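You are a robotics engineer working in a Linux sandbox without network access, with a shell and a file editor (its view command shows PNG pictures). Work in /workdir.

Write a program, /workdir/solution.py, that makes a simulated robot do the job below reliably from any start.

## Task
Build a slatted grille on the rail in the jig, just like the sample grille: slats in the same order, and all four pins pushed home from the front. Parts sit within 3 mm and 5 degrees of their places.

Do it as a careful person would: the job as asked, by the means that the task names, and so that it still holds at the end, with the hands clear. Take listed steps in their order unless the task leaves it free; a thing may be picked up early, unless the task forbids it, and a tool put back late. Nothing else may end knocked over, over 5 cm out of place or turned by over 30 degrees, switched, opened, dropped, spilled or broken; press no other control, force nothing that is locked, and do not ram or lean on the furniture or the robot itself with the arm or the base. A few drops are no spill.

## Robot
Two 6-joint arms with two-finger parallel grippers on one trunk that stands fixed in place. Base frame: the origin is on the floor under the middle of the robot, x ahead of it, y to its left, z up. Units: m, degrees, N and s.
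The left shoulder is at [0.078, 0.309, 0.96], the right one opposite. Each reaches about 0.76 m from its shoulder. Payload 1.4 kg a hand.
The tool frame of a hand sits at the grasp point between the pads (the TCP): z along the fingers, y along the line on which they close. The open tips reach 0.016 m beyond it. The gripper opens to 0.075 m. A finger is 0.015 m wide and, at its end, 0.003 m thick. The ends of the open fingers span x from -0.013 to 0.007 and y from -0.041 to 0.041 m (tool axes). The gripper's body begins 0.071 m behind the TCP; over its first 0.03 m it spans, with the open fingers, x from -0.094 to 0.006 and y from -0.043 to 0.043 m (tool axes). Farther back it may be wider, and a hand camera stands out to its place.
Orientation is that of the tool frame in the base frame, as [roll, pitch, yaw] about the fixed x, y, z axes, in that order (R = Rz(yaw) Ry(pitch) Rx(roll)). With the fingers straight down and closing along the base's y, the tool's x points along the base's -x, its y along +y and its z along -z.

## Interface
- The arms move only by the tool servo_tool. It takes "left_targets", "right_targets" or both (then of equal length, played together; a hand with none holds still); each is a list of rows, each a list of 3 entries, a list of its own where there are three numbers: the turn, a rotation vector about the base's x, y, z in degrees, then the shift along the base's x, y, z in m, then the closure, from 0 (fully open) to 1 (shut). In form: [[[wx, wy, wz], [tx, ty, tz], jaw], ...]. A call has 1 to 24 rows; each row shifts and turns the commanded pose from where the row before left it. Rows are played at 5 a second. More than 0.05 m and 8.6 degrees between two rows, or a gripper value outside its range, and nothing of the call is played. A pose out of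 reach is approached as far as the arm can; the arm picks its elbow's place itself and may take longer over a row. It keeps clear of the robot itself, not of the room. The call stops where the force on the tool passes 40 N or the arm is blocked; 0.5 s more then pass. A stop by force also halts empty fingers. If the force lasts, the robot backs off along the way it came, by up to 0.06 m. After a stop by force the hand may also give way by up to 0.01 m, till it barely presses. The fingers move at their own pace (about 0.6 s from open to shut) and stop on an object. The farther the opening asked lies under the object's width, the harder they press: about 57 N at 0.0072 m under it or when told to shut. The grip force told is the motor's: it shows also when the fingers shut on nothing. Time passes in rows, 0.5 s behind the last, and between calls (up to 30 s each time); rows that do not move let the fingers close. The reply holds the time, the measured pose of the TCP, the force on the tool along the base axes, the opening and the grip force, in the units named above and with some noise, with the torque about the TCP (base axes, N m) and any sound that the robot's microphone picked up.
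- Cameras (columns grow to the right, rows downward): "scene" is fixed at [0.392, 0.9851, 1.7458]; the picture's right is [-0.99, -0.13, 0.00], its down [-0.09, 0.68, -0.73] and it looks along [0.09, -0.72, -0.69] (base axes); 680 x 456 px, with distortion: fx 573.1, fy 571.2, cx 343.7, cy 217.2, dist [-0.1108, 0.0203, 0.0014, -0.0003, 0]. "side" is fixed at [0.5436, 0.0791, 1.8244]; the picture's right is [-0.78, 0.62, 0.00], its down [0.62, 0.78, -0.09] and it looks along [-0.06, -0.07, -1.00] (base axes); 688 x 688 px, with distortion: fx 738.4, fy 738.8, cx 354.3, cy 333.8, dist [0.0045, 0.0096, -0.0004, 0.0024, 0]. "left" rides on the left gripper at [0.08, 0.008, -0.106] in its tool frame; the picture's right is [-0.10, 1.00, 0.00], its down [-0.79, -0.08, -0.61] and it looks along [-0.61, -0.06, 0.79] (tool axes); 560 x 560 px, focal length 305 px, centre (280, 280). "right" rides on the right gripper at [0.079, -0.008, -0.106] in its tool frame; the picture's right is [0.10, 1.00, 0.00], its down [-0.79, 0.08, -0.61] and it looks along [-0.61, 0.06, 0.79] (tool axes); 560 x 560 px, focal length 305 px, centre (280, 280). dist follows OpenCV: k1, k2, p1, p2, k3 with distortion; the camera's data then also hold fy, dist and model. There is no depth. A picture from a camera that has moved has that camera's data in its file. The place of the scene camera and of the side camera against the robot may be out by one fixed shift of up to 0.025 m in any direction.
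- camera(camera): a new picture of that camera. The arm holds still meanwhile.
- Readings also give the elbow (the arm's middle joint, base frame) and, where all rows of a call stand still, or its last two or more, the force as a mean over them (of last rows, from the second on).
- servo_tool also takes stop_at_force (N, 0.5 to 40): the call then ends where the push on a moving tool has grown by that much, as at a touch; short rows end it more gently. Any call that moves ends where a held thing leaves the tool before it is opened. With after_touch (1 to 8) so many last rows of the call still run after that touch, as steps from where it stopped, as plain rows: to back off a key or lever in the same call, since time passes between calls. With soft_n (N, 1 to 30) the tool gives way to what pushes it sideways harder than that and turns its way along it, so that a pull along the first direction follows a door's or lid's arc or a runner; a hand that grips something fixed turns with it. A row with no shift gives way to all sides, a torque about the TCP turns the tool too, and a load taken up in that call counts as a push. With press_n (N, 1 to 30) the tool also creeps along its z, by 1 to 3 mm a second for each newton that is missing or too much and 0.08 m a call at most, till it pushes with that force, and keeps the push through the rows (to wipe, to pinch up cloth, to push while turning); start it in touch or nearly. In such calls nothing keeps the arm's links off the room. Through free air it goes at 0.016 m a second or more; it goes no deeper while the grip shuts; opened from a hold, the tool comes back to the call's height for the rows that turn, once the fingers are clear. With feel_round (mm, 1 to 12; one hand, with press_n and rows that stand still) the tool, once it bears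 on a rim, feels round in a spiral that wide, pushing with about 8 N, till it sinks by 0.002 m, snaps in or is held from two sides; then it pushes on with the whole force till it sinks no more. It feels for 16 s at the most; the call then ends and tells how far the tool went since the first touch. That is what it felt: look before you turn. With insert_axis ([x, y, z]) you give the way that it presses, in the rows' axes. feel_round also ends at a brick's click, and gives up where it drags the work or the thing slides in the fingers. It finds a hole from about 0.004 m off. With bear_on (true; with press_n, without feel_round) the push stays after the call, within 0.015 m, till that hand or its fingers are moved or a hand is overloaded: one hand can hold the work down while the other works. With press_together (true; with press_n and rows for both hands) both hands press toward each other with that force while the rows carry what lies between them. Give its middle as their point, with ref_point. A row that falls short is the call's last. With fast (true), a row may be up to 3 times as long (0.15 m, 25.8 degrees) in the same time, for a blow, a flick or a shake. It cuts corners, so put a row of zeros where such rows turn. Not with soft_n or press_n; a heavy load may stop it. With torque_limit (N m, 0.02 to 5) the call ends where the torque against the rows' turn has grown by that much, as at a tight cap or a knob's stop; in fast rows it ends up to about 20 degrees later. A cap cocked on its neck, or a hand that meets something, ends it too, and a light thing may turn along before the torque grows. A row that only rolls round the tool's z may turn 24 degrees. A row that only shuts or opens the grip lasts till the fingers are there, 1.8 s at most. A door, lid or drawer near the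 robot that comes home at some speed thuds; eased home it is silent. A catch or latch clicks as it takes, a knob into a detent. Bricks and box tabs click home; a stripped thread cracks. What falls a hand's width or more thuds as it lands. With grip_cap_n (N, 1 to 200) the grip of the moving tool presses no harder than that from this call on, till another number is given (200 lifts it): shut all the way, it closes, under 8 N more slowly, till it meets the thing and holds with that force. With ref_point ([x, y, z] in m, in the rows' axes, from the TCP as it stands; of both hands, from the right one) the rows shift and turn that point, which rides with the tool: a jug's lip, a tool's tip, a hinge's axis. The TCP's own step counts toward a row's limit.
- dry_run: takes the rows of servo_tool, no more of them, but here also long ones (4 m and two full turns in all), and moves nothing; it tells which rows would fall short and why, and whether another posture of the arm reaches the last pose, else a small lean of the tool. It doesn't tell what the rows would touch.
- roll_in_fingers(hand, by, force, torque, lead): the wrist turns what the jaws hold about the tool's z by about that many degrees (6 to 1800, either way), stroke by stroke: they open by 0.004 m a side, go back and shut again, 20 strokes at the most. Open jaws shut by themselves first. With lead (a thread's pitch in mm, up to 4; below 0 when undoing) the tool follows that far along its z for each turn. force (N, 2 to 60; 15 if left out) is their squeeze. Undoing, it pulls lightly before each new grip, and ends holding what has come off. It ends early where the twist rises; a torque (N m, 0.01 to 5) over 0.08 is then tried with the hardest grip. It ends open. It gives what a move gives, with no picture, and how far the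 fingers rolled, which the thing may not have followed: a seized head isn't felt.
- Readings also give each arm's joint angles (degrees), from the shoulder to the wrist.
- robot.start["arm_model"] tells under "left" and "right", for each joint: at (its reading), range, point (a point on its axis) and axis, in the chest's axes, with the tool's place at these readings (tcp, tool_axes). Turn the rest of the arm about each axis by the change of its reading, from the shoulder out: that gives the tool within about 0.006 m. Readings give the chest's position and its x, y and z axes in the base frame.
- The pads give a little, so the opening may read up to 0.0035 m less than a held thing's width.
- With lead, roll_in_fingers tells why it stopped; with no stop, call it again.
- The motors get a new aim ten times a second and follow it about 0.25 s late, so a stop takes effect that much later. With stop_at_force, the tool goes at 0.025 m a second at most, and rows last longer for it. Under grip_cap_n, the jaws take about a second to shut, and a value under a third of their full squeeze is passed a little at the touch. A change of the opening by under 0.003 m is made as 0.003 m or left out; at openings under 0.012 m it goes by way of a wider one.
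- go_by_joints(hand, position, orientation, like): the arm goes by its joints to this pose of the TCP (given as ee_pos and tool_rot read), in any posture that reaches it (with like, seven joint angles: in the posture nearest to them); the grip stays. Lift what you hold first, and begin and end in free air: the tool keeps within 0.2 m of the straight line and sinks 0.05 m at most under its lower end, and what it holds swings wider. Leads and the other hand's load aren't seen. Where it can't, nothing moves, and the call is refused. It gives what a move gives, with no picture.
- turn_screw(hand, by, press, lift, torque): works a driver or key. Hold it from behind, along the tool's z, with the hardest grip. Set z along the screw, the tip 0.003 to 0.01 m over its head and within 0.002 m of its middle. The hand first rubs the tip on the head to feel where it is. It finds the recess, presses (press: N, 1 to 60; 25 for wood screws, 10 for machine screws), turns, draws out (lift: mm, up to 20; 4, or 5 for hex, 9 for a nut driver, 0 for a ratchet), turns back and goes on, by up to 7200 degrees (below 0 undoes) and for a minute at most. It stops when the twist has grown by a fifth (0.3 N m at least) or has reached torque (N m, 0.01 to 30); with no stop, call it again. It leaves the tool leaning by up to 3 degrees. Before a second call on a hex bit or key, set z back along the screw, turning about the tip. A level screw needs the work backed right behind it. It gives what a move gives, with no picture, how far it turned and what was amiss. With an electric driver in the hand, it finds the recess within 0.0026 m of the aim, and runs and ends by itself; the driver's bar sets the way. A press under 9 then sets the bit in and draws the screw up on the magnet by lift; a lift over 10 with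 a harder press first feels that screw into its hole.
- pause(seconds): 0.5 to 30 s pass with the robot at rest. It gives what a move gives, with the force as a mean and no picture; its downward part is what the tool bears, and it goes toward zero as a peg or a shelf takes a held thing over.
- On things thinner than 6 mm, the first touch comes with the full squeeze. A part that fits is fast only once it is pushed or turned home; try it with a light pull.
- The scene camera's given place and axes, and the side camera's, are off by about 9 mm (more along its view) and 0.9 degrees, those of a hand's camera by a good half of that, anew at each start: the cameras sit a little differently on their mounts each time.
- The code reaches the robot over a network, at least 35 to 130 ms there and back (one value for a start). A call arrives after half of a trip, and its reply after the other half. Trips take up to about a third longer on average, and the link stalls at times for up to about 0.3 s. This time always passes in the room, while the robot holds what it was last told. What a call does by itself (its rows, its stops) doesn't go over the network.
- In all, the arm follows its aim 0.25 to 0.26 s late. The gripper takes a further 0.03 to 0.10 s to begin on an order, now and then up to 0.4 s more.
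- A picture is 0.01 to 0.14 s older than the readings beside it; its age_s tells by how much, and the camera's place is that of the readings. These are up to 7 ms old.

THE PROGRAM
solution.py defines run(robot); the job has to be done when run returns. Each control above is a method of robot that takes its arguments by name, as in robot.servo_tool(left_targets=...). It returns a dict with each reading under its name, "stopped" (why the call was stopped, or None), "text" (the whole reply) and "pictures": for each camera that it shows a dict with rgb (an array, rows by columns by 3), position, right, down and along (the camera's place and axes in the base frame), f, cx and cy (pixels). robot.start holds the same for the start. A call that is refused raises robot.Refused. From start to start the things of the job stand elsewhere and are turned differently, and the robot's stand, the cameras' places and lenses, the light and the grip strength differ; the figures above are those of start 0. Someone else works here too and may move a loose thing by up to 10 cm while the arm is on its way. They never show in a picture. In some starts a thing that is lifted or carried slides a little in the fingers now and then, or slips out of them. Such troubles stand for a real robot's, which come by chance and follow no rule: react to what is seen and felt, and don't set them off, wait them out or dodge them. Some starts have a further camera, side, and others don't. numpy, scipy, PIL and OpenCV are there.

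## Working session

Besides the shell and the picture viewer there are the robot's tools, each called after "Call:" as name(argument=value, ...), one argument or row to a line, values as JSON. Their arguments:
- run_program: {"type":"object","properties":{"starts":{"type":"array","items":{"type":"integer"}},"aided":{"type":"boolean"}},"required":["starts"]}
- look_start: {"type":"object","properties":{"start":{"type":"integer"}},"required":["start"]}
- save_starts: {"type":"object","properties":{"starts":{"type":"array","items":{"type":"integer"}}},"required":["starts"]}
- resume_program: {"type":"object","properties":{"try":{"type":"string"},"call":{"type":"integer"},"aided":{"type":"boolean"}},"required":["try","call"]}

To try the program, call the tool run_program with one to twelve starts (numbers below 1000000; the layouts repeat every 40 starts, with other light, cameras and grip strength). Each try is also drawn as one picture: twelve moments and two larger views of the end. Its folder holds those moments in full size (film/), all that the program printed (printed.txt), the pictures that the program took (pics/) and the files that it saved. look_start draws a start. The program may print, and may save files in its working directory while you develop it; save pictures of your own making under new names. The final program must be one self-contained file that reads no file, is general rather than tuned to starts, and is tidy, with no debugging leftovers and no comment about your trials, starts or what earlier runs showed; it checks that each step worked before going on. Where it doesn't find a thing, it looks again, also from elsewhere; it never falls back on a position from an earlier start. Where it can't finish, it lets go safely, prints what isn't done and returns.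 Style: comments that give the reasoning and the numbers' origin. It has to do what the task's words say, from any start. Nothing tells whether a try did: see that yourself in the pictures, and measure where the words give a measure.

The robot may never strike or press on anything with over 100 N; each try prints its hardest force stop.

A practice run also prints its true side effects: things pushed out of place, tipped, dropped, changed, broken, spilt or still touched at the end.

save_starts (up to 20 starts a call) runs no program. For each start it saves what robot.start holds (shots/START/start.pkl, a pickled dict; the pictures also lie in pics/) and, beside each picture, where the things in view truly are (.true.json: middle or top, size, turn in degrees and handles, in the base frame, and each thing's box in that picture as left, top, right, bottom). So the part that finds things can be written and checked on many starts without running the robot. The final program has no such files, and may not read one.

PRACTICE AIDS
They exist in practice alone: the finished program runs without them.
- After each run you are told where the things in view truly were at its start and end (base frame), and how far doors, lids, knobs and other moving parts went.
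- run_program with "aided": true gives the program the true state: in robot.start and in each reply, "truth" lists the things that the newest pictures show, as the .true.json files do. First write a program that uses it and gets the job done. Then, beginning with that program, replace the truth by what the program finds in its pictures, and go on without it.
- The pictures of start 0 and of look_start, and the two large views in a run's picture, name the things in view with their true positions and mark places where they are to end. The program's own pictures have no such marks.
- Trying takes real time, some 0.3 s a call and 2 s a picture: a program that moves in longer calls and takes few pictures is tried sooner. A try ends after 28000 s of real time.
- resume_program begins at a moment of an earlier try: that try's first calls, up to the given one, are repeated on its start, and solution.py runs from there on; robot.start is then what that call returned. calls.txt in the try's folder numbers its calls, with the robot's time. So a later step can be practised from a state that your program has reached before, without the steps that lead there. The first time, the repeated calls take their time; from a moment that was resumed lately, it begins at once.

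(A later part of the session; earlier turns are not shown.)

```bash
cd /workdir && cat src/55_find.py src/75_survey.py
```

```text
# ----------------------------------------------------------------------------
# Finding a thing whose place is unknown, by the colours on both sides of its outline
# ----------------------------------------------------------------------------

def carried(T, points):
    """at() for many poses."""
    return np.einsum("hij,nj->hni", T[:, :3, :3], points, optimize=True) + T[:, None, :3, 3]


class Scan:
    """Scores poses of a kind of thing in frozen shots. Pixels that show the robot, or a known
    thing of the colour that is looked for, tell nothing."""

    COARSE = 4  # px to a cell of the map of known things

    def __init__(self, shots):
        self.shots, self.taken = shots, []
        for shot in shots:
            columns, rows = (np.arange(self.COARSE / 2, n, self.COARSE) for n in shot.size)
            cells = np.stack(np.meshgrid(columns, rows), -1)
            self.taken.append(cast(shot, shot.scenery, cells.reshape(-1, 2))[1].reshape(cells.shape[:2]))

    def colours(self, number, T, points, material):
        """How well the points suit their material in a shot, and whether they are in view."""
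        shot, taken = self.shots[number], self.taken[number]
        pixels = shot.project(carried(inv(shot.place()) @ T, points))
        u, v = np.moveaxis(np.clip(pixels, 0, shot.size - 1).astype(int) // self.COARSE, -1, 0)
        known = taken[v, u]
        return shot.suit(material, pixels), shot.holds(pixels) & (known != ROBOT) & (known != material)

    def filled(self, shape, T):
        """A quick test: has the thing's core the right colour wherever it is in view?"""
        core = [(solid.corners.mean(0) * 0.6 + corner * 0.4, solid.material)
                for solid in shape.solids for corner in solid.corners[::len(solid.corners) // 4 + 1]]
        points, material = map(np.array, zip(*core))
        suits, valid = np.swapaxes([self.colours(n, T, points, material) for n in range(len(self.shots))], 0, 1)
        return np.sum(suits * valid, (0, 2)) / (np.sum(valid, (0, 2)) + 0.5)

    def shown(self, shape, T):
        """The share of the thing's edges that is in view in the best of the shots."""
        return max(self.colours(n, T[None], shape.points, ROBOT)[1].mean() for n in range(len(self.shots)))

    def shade(self, kind, T):
        """Beech and walnut have one hue, but walnut is darker than the fixtures' pine. Gives the
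        log of that ratio, in the shot where the thing glints least."""
        corners = kind.shape.solids[0].corners
        core = at(T, corners.mean(0) + np.outer(np.linspace(-0.6, 0.6, 9), Y * corners[:, 1].max()))
        shades = [colour_at(shot, core)[0] - np.log(np.percentile(shot.soft[shot.suits[PINE] > 0.8, 0], 60))
                  for shot in self.shots if np.sum(shot.suits[PINE] > 0.8) > 200]
        return min((shade for shade in shades if not np.isnan(shade)), default=-0.4)

    def outlined(self, shape, T, gap):
        """The share of the outline with the thing's colour inside it and another outside."""
        plain = np.flatnonzero(shape.lines[shape.line_of, 14] < 0)
        i = plain[np.linspace(0, len(plain) - 1, 70).astype(int)]
        lines, points = shape.lines[shape.line_of[i]], shape.points[i]
        material, outward = lines[:, 13].astype(int), unit(lines[:, 6:9] + lines[:, 9:12])
        inward = min(gap, 0.7 * np.ptp(shape.corners, axis=0).min())
        hits = count = 0
        for number, shot in enumerate(self.shots):
            eye = np.einsum("hji,hj->hi", T[:, :3, :3], shot.place()[:3, 3] - T[:, :3, 3])
            front1, front2 = (eye @ n.T > np.sum(points * n, 1) for n in (lines[:, 6:9], lines[:, 9:12]))
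            inside, valid = self.colours(number, T, points - inward * outward, material)
            outside, beyond = self.colours(number, T, points + gap * outward, material)
            use = (front1 != front2) & valid
            hits += np.sum(use * inside * (1 - np.where(beyond, outside, 0.3)), 1)
            count += np.sum(use + 0.15 * (front1 != front2), 1) / 1.15
        return hits / np.maximum(count, 1)

    def on_bench(self, kind, area, most):
        """The likeliest poses of a thing at rest in an area ((x, y) low and high), best first."""
        shape = kind.rough
        size = np.sort(np.ptp(shape.corners, axis=0))
        step = np.clip(size[1] / 3, 4 * MM, 12 * MM)
        turn = min(2.5 * step / size[2], 0.5)
        spots = np.mgrid[area[0][0]:area[1][0]:step, area[0][1]:area[1][1]:step].reshape(2, -1).T
        spots = poses(np.c_[spots, np.full(len(spots), BENCH)], np.zeros(3))
        found = []
        for rest in kind.rests:
            first = shape.solids[0]
            middle = at(rest, first.corners.mean(0))[None] * Z
            suit = [np.prod(self.colours(n, spots, middle, first.material), 0) for n in range(len(self.shots))]
            likely = spots[np.argsort(-np.sum(suit, 0)[:, 0])[:min(np.sum(np.max(suit, 0) > 0.3), 2000)]]
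            T = (likely[:, None] @ poses(np.zeros(3), np.outer(np.arange(0, 2 * np.pi, turn), Z)) @ rest)
            T = T.reshape(-1, 4, 4)
            T = T[np.argsort(-np.hstack([self.filled(shape, batch) for batch in np.array_split(T, 8)]))[:12000]]
            score = np.hstack([self.outlined(shape, batch, step) for batch in np.array_split(T, 8)])
            for _ in range(most):
                if score.max(initial=0) > 0.2:
                    best = T[score.argmax()]
                    score[np.linalg.norm(T[:, :3, 3] - best[:3, 3], axis=1) < size[2] / 5] = 0
                    found.append(self.climb(shape, best, step, turn))
        return sorted(found, key=lambda entry: -entry[0])[:most]

    def by_screws(self, kind, most):
        """Like on_bench(), for a fixture: it is turned about each blue spot that may be its screw."""
        shot, eye = self.shots[0], self.shots[0].place()[:3, 3]
        blue = np.log(shot.rgb[..., 2] + 4) - np.log(shot.rgb[..., 0] + 4)
        spot = (cv2.GaussianBlur(blue, (0, 0), 1.5) - cv2.GaussianBlur(blue, (0, 0), 4)) \
            * cv2.GaussianBlur(shot.suits[PINE], (0, 0), 5) * (0.3 + shot.suits[BLUE])
        v, u = np.nonzero((spot == cv2.dilate(spot, np.ones((9, 9)))) & (spot > 0.01))
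        rays = shot.rays(np.c_[u, v][np.argsort(-spot[v, u])[:16]]) @ shot.place()[:3, :3].T
        turns, found = np.outer(np.arange(0, 360, 2) * DEG, Z), []
        for ray in rays[rays[:, 2] < -0.1]:
            T = np.vstack([poses(eye + ray * (BENCH + screw[2] - eye[2]) / ray[2], turns) @ pose(-screw)
                           for screw in kind.shape.screws if screw[0] < 0])
            score = self.outlined(kind.rough, T, 8 * MM)
            found.append((score.max(), T[score.argmax()]))
        return sorted(found, key=lambda entry: -entry[0])[:most]

    def climb(self, shape, T, step, turn):
        moves = np.array(list(itertools.product((0, -1, 1), repeat=3)))
        for scale in (0.5, 0.5, 0.5, 0.25, 0.25, 0.12):
            tries = poses(T[:3, 3] + moves * (1, 1, 0) * step * scale, moves * Z * turn * scale) \
                @ pose(rotation=T[:3, :3])
            score = (self.outlined(shape, tries, step) + self.outlined(shape, tries, step / 2.5)) / 2
            T = tries[score.argmax()]
        return score.max(), T


def colour_at(shot, points):
    """The median log colour over the last axis of the points, of those that aren't hidden;
    NaN where all are."""
    seen = at(inv(shot.place()), points).reshape(-1, 3)
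    pixels = shot.project(seen)
    clear = shot.holds(pixels) & (cast(shot, shot.scenery, pixels)[0] > seen[:, 2] - 4 * MM)
    u, v = np.clip(np.rint(pixels), 0, shot.size - 1).astype(int).T
    colours = np.ma.array(np.log(shot.rgb[v, u] + 4), mask=np.repeat(~clear, 3)).reshape(np.shape(points))
    return np.ma.median(colours, -2).filled(np.nan)


def read_slats(shot, T):
    """The sample's slats from the bottom up, and the least contrast that this order rests on
    (0 or less: no order fits). Against the stiles beside them, white slats are bluer and walnut
    ones darker; the order is the one that puts those slats where that is most so."""
    heights = np.arange(2 * SHOULDER - 1) + RAIL_TOP + 0.5
    slats, stiles = (colour_at(shot, at(T, [[np.array([x, y, z]) * MM for y in across] for z in heights]))
                     for x, across in ((-3, range(-55, 56, 10)), (-9, (-91, -83, 83, 91))))
    change = slats - stiles
    if np.isnan(change).any():
        return None, 0
    signs = {WHITE: change[:, 2] - change[:, 0], WALNUT: -change[:, 1], BEECH: 0 * heights}
    totals = {material: np.r_[0, np.cumsum(sign)] for material, sign in signs.items()}

    def bands(order):
        tops = np.cumsum([SLAT_WIDTH[material] for material in order])
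        return zip(order, np.r_[0, tops], tops)

    orders = ([WHITE if i in white else WALNUT if i in dark else BEECH for i in range(11)]
              for white in itertools.combinations(range(11), SLAT_COUNT[WHITE])
              for dark in itertools.combinations(set(range(11)) - set(white), SLAT_COUNT[WALNUT]))
    order = max(orders, key=lambda order: sum(totals[m][b] - totals[m][a] for m, a, b in bands(order)))
    contrasts = []
    for material in (WHITE, WALNUT):
        means = np.array([signs[material][a + 3:b - 3].mean() for _, a, b in bands(order)])
        contrasts.append(means[np.equal(order, material)].min() - means[np.not_equal(order, material)].max())
    return order, min(contrasts)


# ----------------------------------------------------------------------------
# Finding the fixtures and the parts, and reading the sample
# ----------------------------------------------------------------------------

def square(middle, half):
    """Nine points over a square of the bench."""
    return [(*(np.array(step) * half + middle), BENCH) for step in itertools.product((-1, 0, 1), repeat=2)]


class Survey(Cell):
    WITHIN_REACH = ((0.15, -0.6), (0.95, 0.6))

    def find_fixtures(self):
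        """Both hands look over the bench from high up, which also calibrates them."""
        # Squares of the bench (x, y toward the hand's side) and how slantwise each is seen;
        # the slanting views are for the tall sample.
        views = [(0.5, 0.05, 0.3), (0.45, 0.27, 0.2), (0.8, 0.25, 1.1), (0.58, 0.25, 0.35), (0.55, -0.05, 0.5),
                 (0.38, 0.35, 0.1), (0.7, 0.1, 0.9), (0.36, 0.1, 0.1), (0.55, 0.42, 0.3), (0.85, -0.1, 1.3)]
        for body in self.fixtures:
            body.known = False
        for arm in self.arms:
            arm.forget()
            self.look(arm)
        sightings = dict.fromkeys(self.fixtures + self.arms, 0)
        for (x, y, slant), arm in itertools.product(views, self.arms):
            self.view(square((x, y * arm.side), 0.17), 0.44 * np.hypot(1, slant), (-slant, 0, 1), 12,
                      [arm], self.fixtures)
            shot = self.shoot(arm)
            self.learn(shot, self.spot_fixtures(shot))
            agreements = {body: shot.agreement[body] for body in self.bodies() if shot.seen[body] > 6}
            if min(agreements.values(), default=1) < 0.5:
                raise Trouble("the pictures of the bench contradict each other")
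            for body, agreement in agreements.items():
                sightings[body] += agreement > 0.7
            sightings[arm] += agreements.get(self.jig, 0) > 0.7
            if min(sightings.values()) >= 2:
                return self.fence_in()
        raise Trouble("the jig, the racks, the pin block and the sample were not all found")

    def spot_fixtures(self, shot):
        """Looks for the fixtures that are still missing. Gives their poses in the camera's frame."""
        self.freeze(shot, without=self.fixtures)
        guesses = {}
        for kind in filter(self.missing, (JIG, RACK, BLOCK, SAMPLE)):
            scan = Scan([shot])
            rough = scan.on_bench(kind, self.WITHIN_REACH, 5) if kind is SAMPLE else scan.by_screws(kind, 5)
            fits = [polish([shot], kind, T, doubt(12, 3)) for score, T in rough if score > 0.3]
            for T, agreement, _ in sorted(fits, key=lambda fit: -fit[1]):
                if self.missing(kind) and agreement > 0.8 and scan.shown(kind.rough, T) > 0.7 \
                        and abs(T[2, 3] - BENCH) < 0.05 \
                        and all(norm((body.place() - T)[:3, 3]) > 0.09 for body in self.bodies()):
                    T = max(T @ kind.same, key=lambda same: same[0, 0])
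                    flat = pose([*T[:2, 3], BENCH], rot(Z * np.arctan2(T[1, 0], T[0, 0])))
                    body = self.missing(kind)[0].put(flat, doubt((60, 60, 0), (0, 0, 10)))
                    log("spot", kind.name, round(agreement, 2), T[:3, 3].round(2))  #DBG
                    guesses[body] = inv(shot.place()) @ T
                    shot.scenery.append((kind.shape, guesses[body]))
        return guesses

    def fence_in(self):
        """The job's own patch of the bench is that round its fixtures. Beside and behind it
        other things may stand, so the arms stay high there."""
        corners = np.vstack([at(body.place(), body.shape.corners) for body in self.fixtures])[:, :2]
        self.patch = corners.min(0) - (0.05, 0.07), corners.max(0) + (0.05, 0.07)
        self.front = corners[:, 0].min()
        (near, right), (far, left) = np.divide(self.patch, MM)
        top = BENCH / MM
        self.unknown = Shape().bulk((far, far + 300), 1000, (0, 1600), ANY)
        for edge, way in ((left, 1), (right, -1)):
            self.unknown.bulk((near, far), (edge, edge + way * 150), (0, top + 90), ANY)
            self.unknown.bulk((near, far), (edge + way * 150, edge + way * 600), (0, top + 280), ANY)
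        self.unknown.done()

    def read_sample(self):
        """The order of the slats, once two clear views agree on it."""
        face = np.array(list(itertools.product([-9], (-90, 0, 90), (RAIL_TOP, 170, 260)))) * MM
        readings = []
        for side in (0.3, -0.3, 0, 0.5, -0.5):
            T = self.sample.place()
            arm = self.view(at(T, face), 0.3, T[:3, :3] @ (-1, side, 0.4), 15, of=[self.sample])
            order, contrast = read_slats(self.look(arm), self.sample.place())
            log("sample", order, contrast)  #DBG
            if contrast > 0.1:
                if order in readings:
                    return order
                readings.append(order)
        raise Trouble("the sample's slats can't be told apart")

    def missing(self, kind):
        return [body for body in self.fixtures + self.parts if body.kind is kind and not body.known]

    def find_parts(self):
        """Takes stock, from scratch, of the parts that are neither built in nor held."""
        for part in self.parts:
            part.known = part.built or any(arm.held is part for arm in self.arms)
        for rack in self.racks:
            rack.shape = RACK.shape
        kinds = list(dict.fromkeys(part.kind for part in self.parts))
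        for fixture in self.racks + [self.block]:
            grid = np.array(list(itertools.product((-0.85, -0.3, 0.3, 0.85), (-1.3, 0, 1.3), [1.7])))
            shots = [self.look(self.view(at(fixture.place(), grid * fixture.kind.half), 0.24, way, 15, of=[fixture]))
                     for way in ((-0.7, 0.35, 1), (-0.5, -0.35, 1))]
            if fixture in self.racks:
                fixture.shape = BARE_RACK
            self.spot_seated(shots, kinds, [fixture])
        self.search(kinds, self.jig.place()[:2, 3] - (0.12, 0))

    def find_again(self, part):
        """Looks for a part from where it was last. If that fails, it may have been taken for another."""
        self.search([part.kind], np.clip(part.place()[:2, 3], self.patch[0] + 0.1, self.patch[1] - 0.1))
        if self.missing(part.kind):
            self.find_parts()

    def search(self, kinds, near):
        """Goes over the bench square by square, from near a point outward, till no part of these
        kinds is missing. Two views of each square tell a thing's height, and so a slat from a stile."""
        low, high = self.patch
        middles = [low + (high - low) * (x, y) for x in (0.25, 0.72) for y in (0.2, 0.5, 0.8)]
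        middles = [near] + sorted(middles, key=lambda middle: norm(middle - near))
        pairs = ((-0.6, 0.4, 1), (-0.3, -0.4, 1)), ((0.1, 0.2, 1), (-0.9, -0.1, 1))
        for ways, middle in itertools.product(pairs, middles):
            if any(map(self.missing, kinds)):
                shots = [self.look(self.view(square(middle, 0.12), 0.3, way, 18, of=self.bodies())) for way in ways]
                self.spot_seated(shots, kinds, self.fixtures)
                self.spot_loose(shots, kinds, np.clip([middle - 0.25, middle + 0.25], low - 0.05, high + 0.05))

    def seats(self, kind):
        """Where a fixture holds this kind of part: the fixture, the pose and its play."""
        if kind is PIN:
            return [(self.block, pose(np.array([0, y, 21]) * MM), doubt((0.5, 0.5, 1), (2, 2, 0))) for y in SOCKETS]
        if kind in SLATS.values():
            height = kind.rests[1][2, 3] + 8 * MM
            return [(rack, pose((x * MM, 0, height)), doubt((0.7, 8, 0.3), (0.2, 4, 0.4)))
                    for rack in self.racks for x in SLOTS]
        return []

    def spot_seated(self, shots, kinds, fixtures):
        scan = Scan([self.freeze(shot) for shot in shots])
        options = []
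        for kind in filter(self.missing, kinds):
            for fixture, seat, play in self.seats(kind):
                slides = np.outer(np.linspace(-3, 3, 17) * np.sqrt(play[1, 1]), Y)
                T = fixture.place() @ seat @ poses(slides, np.zeros(3))
                rough = scan.outlined(kind.shape, T, 3 * MM) - np.abs(slides[:, 1])
                if fixture in fixtures and rough.max() > 0.2 and self.vacant(kind, T[8], fixture):
                    options += [(kind, T[i], play, fixture) for i in {8, rough.argmax()}]
        self.accept(scan, options, 0.5)

    def spot_loose(self, shots, kinds, area):
        scan = Scan([self.freeze(shot) for shot in shots])
        options = []
        for kind in filter(self.missing, kinds):
            for rough, T in scan.on_bench(kind, area, 4):
                for T in (T, T @ UPSIDE_DOWN)[:1 + (kind in (STILE, RAIL))] if rough > 0.35 else ():
                    options.append((kind, T, doubt((4, 4, 0.4), (0.4, 0.4, 3), level(T)), None))
        self.accept(scan, options, 0.7)

    def vacant(self, kind, T, parent):
        others = [body for body in self.bodies() if body is not parent]
        gap = Space([(body.shape, body.place()) for body in others]).clearance([(kind.shape, T)], 0, bench=0)
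        return gap > -1.5 * MM and not any(
            solid.distance(np.zeros((1, 3)), inv(body.place()) @ T) < MM
            for body in others for solid in body.shape.solids)

    def accept(self, scan, options, enough):
        """Takes the options that fit best, as long as their places are vacant."""
        fitted = []
        for kind, T, play, parent in options:
            T, agreement, weakest = polish(scan.shots, kind, T, play)
            material = kind.shape.solids[0].material
            score = agreement if kind is PIN else (agreement + weakest) / 2
            shade = scan.shade(kind, T)
            score -= 0.3 * ramp(shade, *{BEECH: (-0.3, -0.8), WHITE: (-0.6, -1.0), WALNUT: (-0.6, 0)}[material])
            fitted.append((score, kind, T, play, parent))
            if score > enough - .15: log("  opt", kind.name, np.round([score, agreement, weakest, shade], 2), T[:3, 3].round(3))  #DBG
        for score, kind, T, play, parent in sorted(fitted, key=lambda entry: -entry[0]):
            if score > enough and self.missing(kind) and self.vacant(kind, T, parent):
                log("part", kind.name, round(score, 2), T[:3, 3].round(3))  #DBG
                self.missing(kind)[0].put(T, play, parent)
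```

```bash
cd /workdir && cat src/25_parts.py src/50_belief.py
```

```text
# ----------------------------------------------------------------------------
# The things of the job. Sizes (mm) were measured by fitting these shapes to pictures.
# Fixtures have their origin on the bench, x away from the robot. Slats, stiles and
# the rail have theirs in the middle: x through the grille, y along them.
# ----------------------------------------------------------------------------

RAIL_TOP = 80     # top of the bottom rail over the bench, in the jig and in the sample
SHOULDER = 89.5   # half a stile's length without its tenons
TENON = 22        # a tenon's length
JOINT_Y = 89      # mortises and pin holes, from a rail's middle
HOLE_DEPTH = 11   # pin holes, from a rail's mortised face
STILE_Y = 87      # a stile's middle, from the grille's
SLAT_WIDTH = {BEECH: 20, WHITE: 13, WALNUT: 13}
SLAT_COUNT = {BEECH: 5, WHITE: 4, WALNUT: 2}
SLOTS = range(-95, 96, 38)            # a rack's slots along its x, their floor 8 mm up
SOCKETS = (-67.5, -22.5, 22.5, 67.5)  # the pin block's holes along its y


def add_rail(shape, back, face):
    """A rail between the heights of its plain back and its mortised face."""
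    out = np.sign(face - back)
    shape.box(9, 100, (back, face), BEECH, 0.1)
    for end in (JOINT_Y, -JOINT_Y):
        shape.patch((0, end, face), X, out * Y, oblong(4.15, 7.1), BEECH, HOLE)
        for side in (1, -1):
            shape.patch((9 * side, end, face - out * HOLE_DEPTH), side * Y, Z, ring(2.9, 10), BEECH, HOLE)
    return shape


def add_screws(shape, places):
    for place in places:
        shape.patch(place, X, Y, ring(3.5, 8), PINE, BLUE).screws.append(np.multiply(place, MM))
    return shape


def jig_shape():
    shape = add_rail(Shape(), 40, RAIL_TOP).box(40, 125, (0, 40), PINE, 0.8)
    for side in (1, -1):
        shape.box(14, (side * 100.5, side * 122), (40, 140), PINE, 0.8)
        shape.box((side * 9.5, side * 30), 70, (40, 68), PINE, 0.8)
    return add_screws(shape, itertools.product((28, -28), (112, -112), [40])).done()


def rack_shape(veiled):
    """Until the parts are surveyed, a veil over each seat hides what a part there would hide."""
    shape = Shape().box(112, 60, (0, 8), PINE, 0.8)
    walls = [-112] + [slot + half for slot in SLOTS for half in (-3.5, 3.5)] + [112]
    for ridge in zip(walls[::2], walls[1::2]):
        shape.box(ridge, 60, (8, 12), PINE, 0.8)
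    for slot in SLOTS if veiled else ():
        shape.bulk((slot - 2, slot + 2), 81, (12, 26), ROBOT)
    return add_screws(shape, [(-106, 54, 12), (106, -54, 12)]).done()


def block_shape():
    return add_screws(Shape().box(18, 90, (0, 16), PINE, 0.8), [(-12, 84, 16), (12, -84, 16)]).done()


def sample_shape():
    low, high = RAIL_TOP, RAIL_TOP + 2 * SHOULDER
    shape = Shape().box(39.5, 110, (0, 39.5), PINE, 0.8).bulk(3, 80, (low, high), ANY)
    shape.box(9, 100, (40, low), BEECH).box(9, 100, (high, high + 32), BEECH)
    return shape.box(9, (74, 100), (low, high), BEECH).box(9, (-74, -100), (low, high), BEECH).done()


def stile_shape():
    """The groove is on the side of +z."""
    shape = Shape().box(9, SHOULDER, (-13, 5), BEECH, 0.1)
    for end in (1, -1):
        shape.box((end * 3.9, end * 9), SHOULDER, (5, 13), BEECH, 0.1)
        shape.box(3.85, (end * SHOULDER, end * (SHOULDER + TENON)), (-9, 5), PINE, 0.8)
        for side in (1, -1):
            shape.patch((3.85 * side, end * (SHOULDER + HOLE_DEPTH), STILE_Y - JOINT_Y), side * Y, Z,
                        ring(3.3, 10), PINE, HOLE)
    return shape.done()


def pin_shape():
    """The origin is under the head, and the shaft points along -z."""
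    return Shape().rod((6.2, 5.2), (0, 9), WALNUT).rod((2.8, 2.8), (-17, 0), WALNUT).done()


class Kind:
    """A sort of thing: its shape, the turns that leave it the same, the ways it can lie, and
    a rough shape by which to spot it."""

    def __init__(self, name, shape, same, rests, rough=None):
        self.name, self.shape, self.same = name, shape, np.array(same)
        self.rests = [shifted(T, -Z * at(T, shape.corners)[:, 2].min()) for T in rests]
        self.rough = rough.done() if rough else shape
        self.half = self.rough.corners.max(0)


UPRIGHT, FLAT, UPSIDE_DOWN = spin(Y, 0), spin(Y, 90), spin(Y, 180)
END_FOR_END = [UPRIGHT, spin(Z, 180)]
JIG = Kind("jig", jig_shape(), END_FOR_END, [UPRIGHT],
           Shape().box(9, 100, (64, RAIL_TOP), BEECH).box(40, 125, (0, 40), PINE))
RACK = Kind("rack", rack_shape(veiled=True), END_FOR_END, [UPRIGHT], Shape().box(112, 60, (0, 12), PINE))
BARE_RACK = rack_shape(veiled=False)
BLOCK = Kind("pin block", block_shape(), END_FOR_END, [UPRIGHT])
SAMPLE = Kind("sample grille", sample_shape(), END_FOR_END, [UPRIGHT],
              Shape().box(39.5, 110, (0, 40), PINE).box(9, 100, (40, 291), BEECH))
STILE = Kind("stile", stile_shape(), END_FOR_END, [FLAT, UPRIGHT], Shape().box(9, SHOULDER, 13, BEECH))
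RAIL = Kind("top rail", add_rail(Shape(), 16, -16).done(), END_FOR_END, [UPRIGHT, FLAT])
# A fallen pin leans on its head's rim and its tip: 3.5 mm down over 17 mm is 11 degrees.
PIN = Kind("pin", pin_shape(), [spin(Z, a) for a in range(0, 360, 15)], [spin(Y, 79), UPSIDE_DOWN])
SLATS = {material: Kind(name + " slat", Shape().box(3, 81, SLAT_WIDTH[material] / 2, material, 0.85).done(),
                        END_FOR_END + [spin(X, 180), UPSIDE_DOWN], [FLAT, UPRIGHT])
         for material, name in ((BEECH, "beech"), (WHITE, "white"), (WALNUT, "walnut"))}


# ----------------------------------------------------------------------------
# One Kalman filter holds the arms' errors and the poses of all things
# ----------------------------------------------------------------------------

class Belief:
    """The joint covariance of the states of its members, arms and bodies."""

    def __init__(self):
        self.members, self.cov = [], np.zeros((0, 0))

    def add(self, member, size):
        self.members.append(member)
        self.cov = np.pad(self.cov, (0, size))
        return np.arange(len(self.cov) - size, len(self.cov))

    def loosen(self, index, cov, keep=1.0):
        """Keeps that share of the old error, and adds a new one."""
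        self.cov[index] *= keep
        self.cov[:, index] *= keep
        self.cov[np.ix_(index, index)] += cov


def doubt(mm, degrees, axes=None):
    """A pose's covariance in its own axes, from spreads along and about the given axes."""
    cov = np.diag(np.r_[np.ones(3) * mm * MM, np.ones(3) * degrees * DEG] ** 2)
    return cov if axes is None else adjoint(axes) @ cov @ adjoint(axes).T


def level(T):
    """The bench's axes, in the frame T."""
    return pose(rotation=T[:3, :3].T)


class Body:
    """A thing. Its state is its pose on what carries it: a fixture, a hand or the bench."""

    def __init__(self, kind, belief):
        self.kind, self.shape, self.belief = kind, kind.shape, belief
        self.index = belief.add(self, 6)
        self.state, self.parent, self.home = np.eye(4), None, None
        self.known = self.built = False
        self.agreement = 1.0  # how well the last few pictures showed it

    def put(self, T, cov, parent=None):
        self.state = inv(parent.place()) @ T if parent else T
        self.parent, self.known = parent, True
        self.belief.loosen(self.index, cov, keep=0)
        return self

    def loosen(self, cov):
        self.belief.loosen(self.index, cov)

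    def rename(self, same):
        """Turns the body's frame in a way that leaves its shape as it is."""
        self.state = self.state @ same
        cov, turn = self.belief.cov, adjoint(inv(same))
        cov[self.index] = turn @ cov[self.index]
        cov[:, self.index] = cov[:, self.index] @ turn.T

    def place(self):
        return self.parent.place() @ self.state if self.parent else self.state

    def derivative(self, size):
        full = np.zeros((6, size))
        full[:, self.index] = np.eye(6)
        return full + adjoint(inv(self.state)) @ self.parent.derivative(size) if self.parent else full

    corrected = staticmethod(nudged)


class Finger:
    """Seen by the hand's own camera, the fingers tell how that sits on its mount."""

    def __init__(self, arm, side):
        self.arm, self.shape, self.way = arm, FINGERS[side], Y * side / 2

    def on_tool(self):
        return pose(self.way * (self.arm.width + self.arm.state[-1, -1]))

    def place(self):
        return self.arm.place() @ self.on_tool()

    def derivative(self, size):
        full = adjoint(inv(self.on_tool())) @ self.arm.derivative(size)
        full[:3, self.arm.index[-1, -1]] = self.way
        return full


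class Shot(Picture):
    """A picture with its camera's pose, which follows the arm's state until it is frozen."""

    def __init__(self, data, arm):
        super().__init__(data)
        self.arm, self.frozen = arm, None
        self.scenery = []  # what hides things, in the camera's frame

    def place(self):
        return self.arm.place() @ self.arm.lens() if self.frozen is None else self.frozen

    def derivative(self, size):
        if self.frozen is not None:
            return np.zeros((6, size))
        full = adjoint(inv(self.arm.lens())) @ self.arm.derivative(size)
        full[:, self.arm.index[Arm.MOUNT]] = np.eye(6)
        full[:3, self.arm.index[Arm.JITTER, :3]] = np.eye(3)
        return full

    def scene(self, things):
        back = inv(self.place())
        return [(thing.shape, back @ thing.place()) for thing in things] + self.scenery

    def links(self, things, size):
        """For each thing, the camera's twist against it by each unknown."""
        camera = self.derivative(size)
        return [camera - adjoint(T) @ thing.derivative(size) for thing, (_, T) in zip(things, self.scene(things))]


class Fit:
    """Moves a belief's members until the edges of the given things lie on those in the shots.
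    Pairings are loose at first and tighten to a pixel. Then either keep() or undo()."""

    ROUNDS = ((12, 9, 7, 5), (4, 3, 2.2), (1.6, 1.2, 1, 1))  # px
    NOISE = 0.8  # px, the scatter of single samples

    def __init__(self, belief, shots, things, guesses=(), rounds=ROUNDS):
        self.belief, self.things = belief, things
        self.prior = [member.state for member in belief.members]
        self.size = len(belief.cov)
        self.change, self.information = np.zeros(self.size), np.zeros_like(belief.cov)
        for _ in range(3 if guesses else 0):
            self.start_from(shots[0], guesses)
        widest = np.inf
        for spreads in rounds:
            if widest > spreads[-1] or spreads is rounds[-1]:
                edges = [self.sample(shot, spreads[0]) for shot in shots]
                widest = max(found.spread.max(initial=1) for found in edges)
                for spread in spreads:
                    if spread <= max(widest, spreads[-1]):
                        self.step(shots, edges, spread)
        self.judge(shots, edges)

    def solve(self, terms):
        """Terms are (link, information, pull) of the camera's twist against a thing."""
        self.information = sum(link.T @ weight @ link for link, weight, _ in terms)
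        pull = sum(link.T @ pull for link, _, pull in terms) + self.information @ self.change
        cov = self.belief.cov
        self.apply(cov @ np.linalg.solve(np.eye(self.size) + self.information @ cov, pull))

    def apply(self, change):
        self.change = change
        for member, state in zip(self.belief.members, self.prior):
            member.state = member.corrected(state, change[member.index])

    def start_from(self, shot, guesses):
        """Guesses are rough poses of things in the camera's frame; they only set the start."""
        terms = []
        for thing, link, (_, T) in zip(self.things, shot.links(self.things, self.size), shot.scene(self.things)):
            if thing in guesses:
                weight = np.linalg.inv(doubt(2, 1, T))
                terms.append((link, weight, -weight @ adjoint(T) @ twist_between(T, guesses[thing])))
        self.solve(terms)

    def sample(self, shot, most):
        scene = shot.scene(self.things)
        edges = Edges(shot, scene, range(len(self.things)))
        slope = edges.moved(scene)[1]
        cov = np.array([link @ self.belief.cov @ link.T for link in shot.links(self.things, self.size)])
        edges.spread = np.sqrt(1 + np.einsum("ni,nij,nj->n", slope, cov[edges.owner], slope))
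        # The samples of one edge share its errors, so a long edge counts as a few samples only,
        # and as fewer yet where it is rounded: light and shade shift it within the rounding.
        _, line, count = np.unique(edges.line, return_inverse=True, return_counts=True)
        edges.length = count[line]
        edges.share = 1 / (1 + edges.length * (1 + edges.rounding ** 2) / 4)
        return edges.search(2.5 * np.minimum(edges.spread, most) + 1)

    def step(self, shots, all_edges, most):
        terms = []
        for shot, edges in zip(shots, all_edges):
            spread = np.minimum(edges.spread, most)
            offset, slope = edges.moved(shot.scene(self.things))
            gap, trust = edges.match(offset, spread)
            weighted = slope.T * trust * edges.share / (self.NOISE * spread) ** 2
            for number, link in enumerate(shot.links(self.things, self.size)):
                mine = edges.owner == number
                terms.append((link, weighted[:, mine] @ slope[mine], weighted[:, mine] @ gap[mine]))
        self.solve(terms)

    def judge(self, shots, all_edges):
        """Sets how much of each thing's edges was in view, and the share of that which was found,
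        also for its two ends and its middle apart. Creases between faces of one colour often
        don't show, so they count less."""
        seen, found = np.zeros((2, len(self.things), 3))
        half = np.array([np.abs(thing.shape.solids[0].corners[:, 1]).max() for thing in self.things])
        for shot, edges in zip(shots, all_edges):
            offset = edges.moved(shot.scene(self.things))[0]
            trust = edges.match(offset, 1.0)[1]
            weight = np.where(edges.crease, 0.3, 1) / np.sqrt(1 + edges.length / 4)
            zone = edges.owner, np.digitize(edges.local[:, 1] / half[edges.owner], (-0.93, 0.93))
            np.add.at(seen, zone, weight)
            np.add.at(found, zone, weight * ramp(trust, 0.2, 0.55))
            shot.debug = (edges, offset, None, trust)  #DBG
        self.seen = dict(zip(self.things, seen.sum(1)))
        self.agreement = dict(zip(self.things, found.sum(1) / (seen.sum(1) + 1e-9)))
        self.weakest = dict(zip(self.things, ((found + 0.2) / (seen + 0.5)).min(1)))

    def overall(self, things):
        return sum(self.agreement[thing] * self.seen[thing] for thing in things) \
            / (sum(self.seen[thing] for thing in things) + 1e-9)

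    def keep(self):
        cov = self.belief.cov
        cov = np.linalg.solve(np.eye(self.size) + cov @ self.information, cov)
        self.belief.cov = (cov + cov.T) / 2

    def undo(self):
        self.apply(np.zeros(self.size))


def polish(shots, kind, T, cov):
    """Fits one thing alone to frozen shots. Gives its pose, its agreement (marked down where
    little of it is in view), and the agreement of its weakest end."""
    body = Body(kind, Belief()).put(T, cov)
    fit = Fit(body.belief, shots, [body], rounds=((7, 5, 4), (3, 2.5, 2), (1.6, 1.2, 1)))
    return body.place(), fit.agreement[body] * fit.seen[body] / (fit.seen[body] + 1.5), fit.weakest[body]
```

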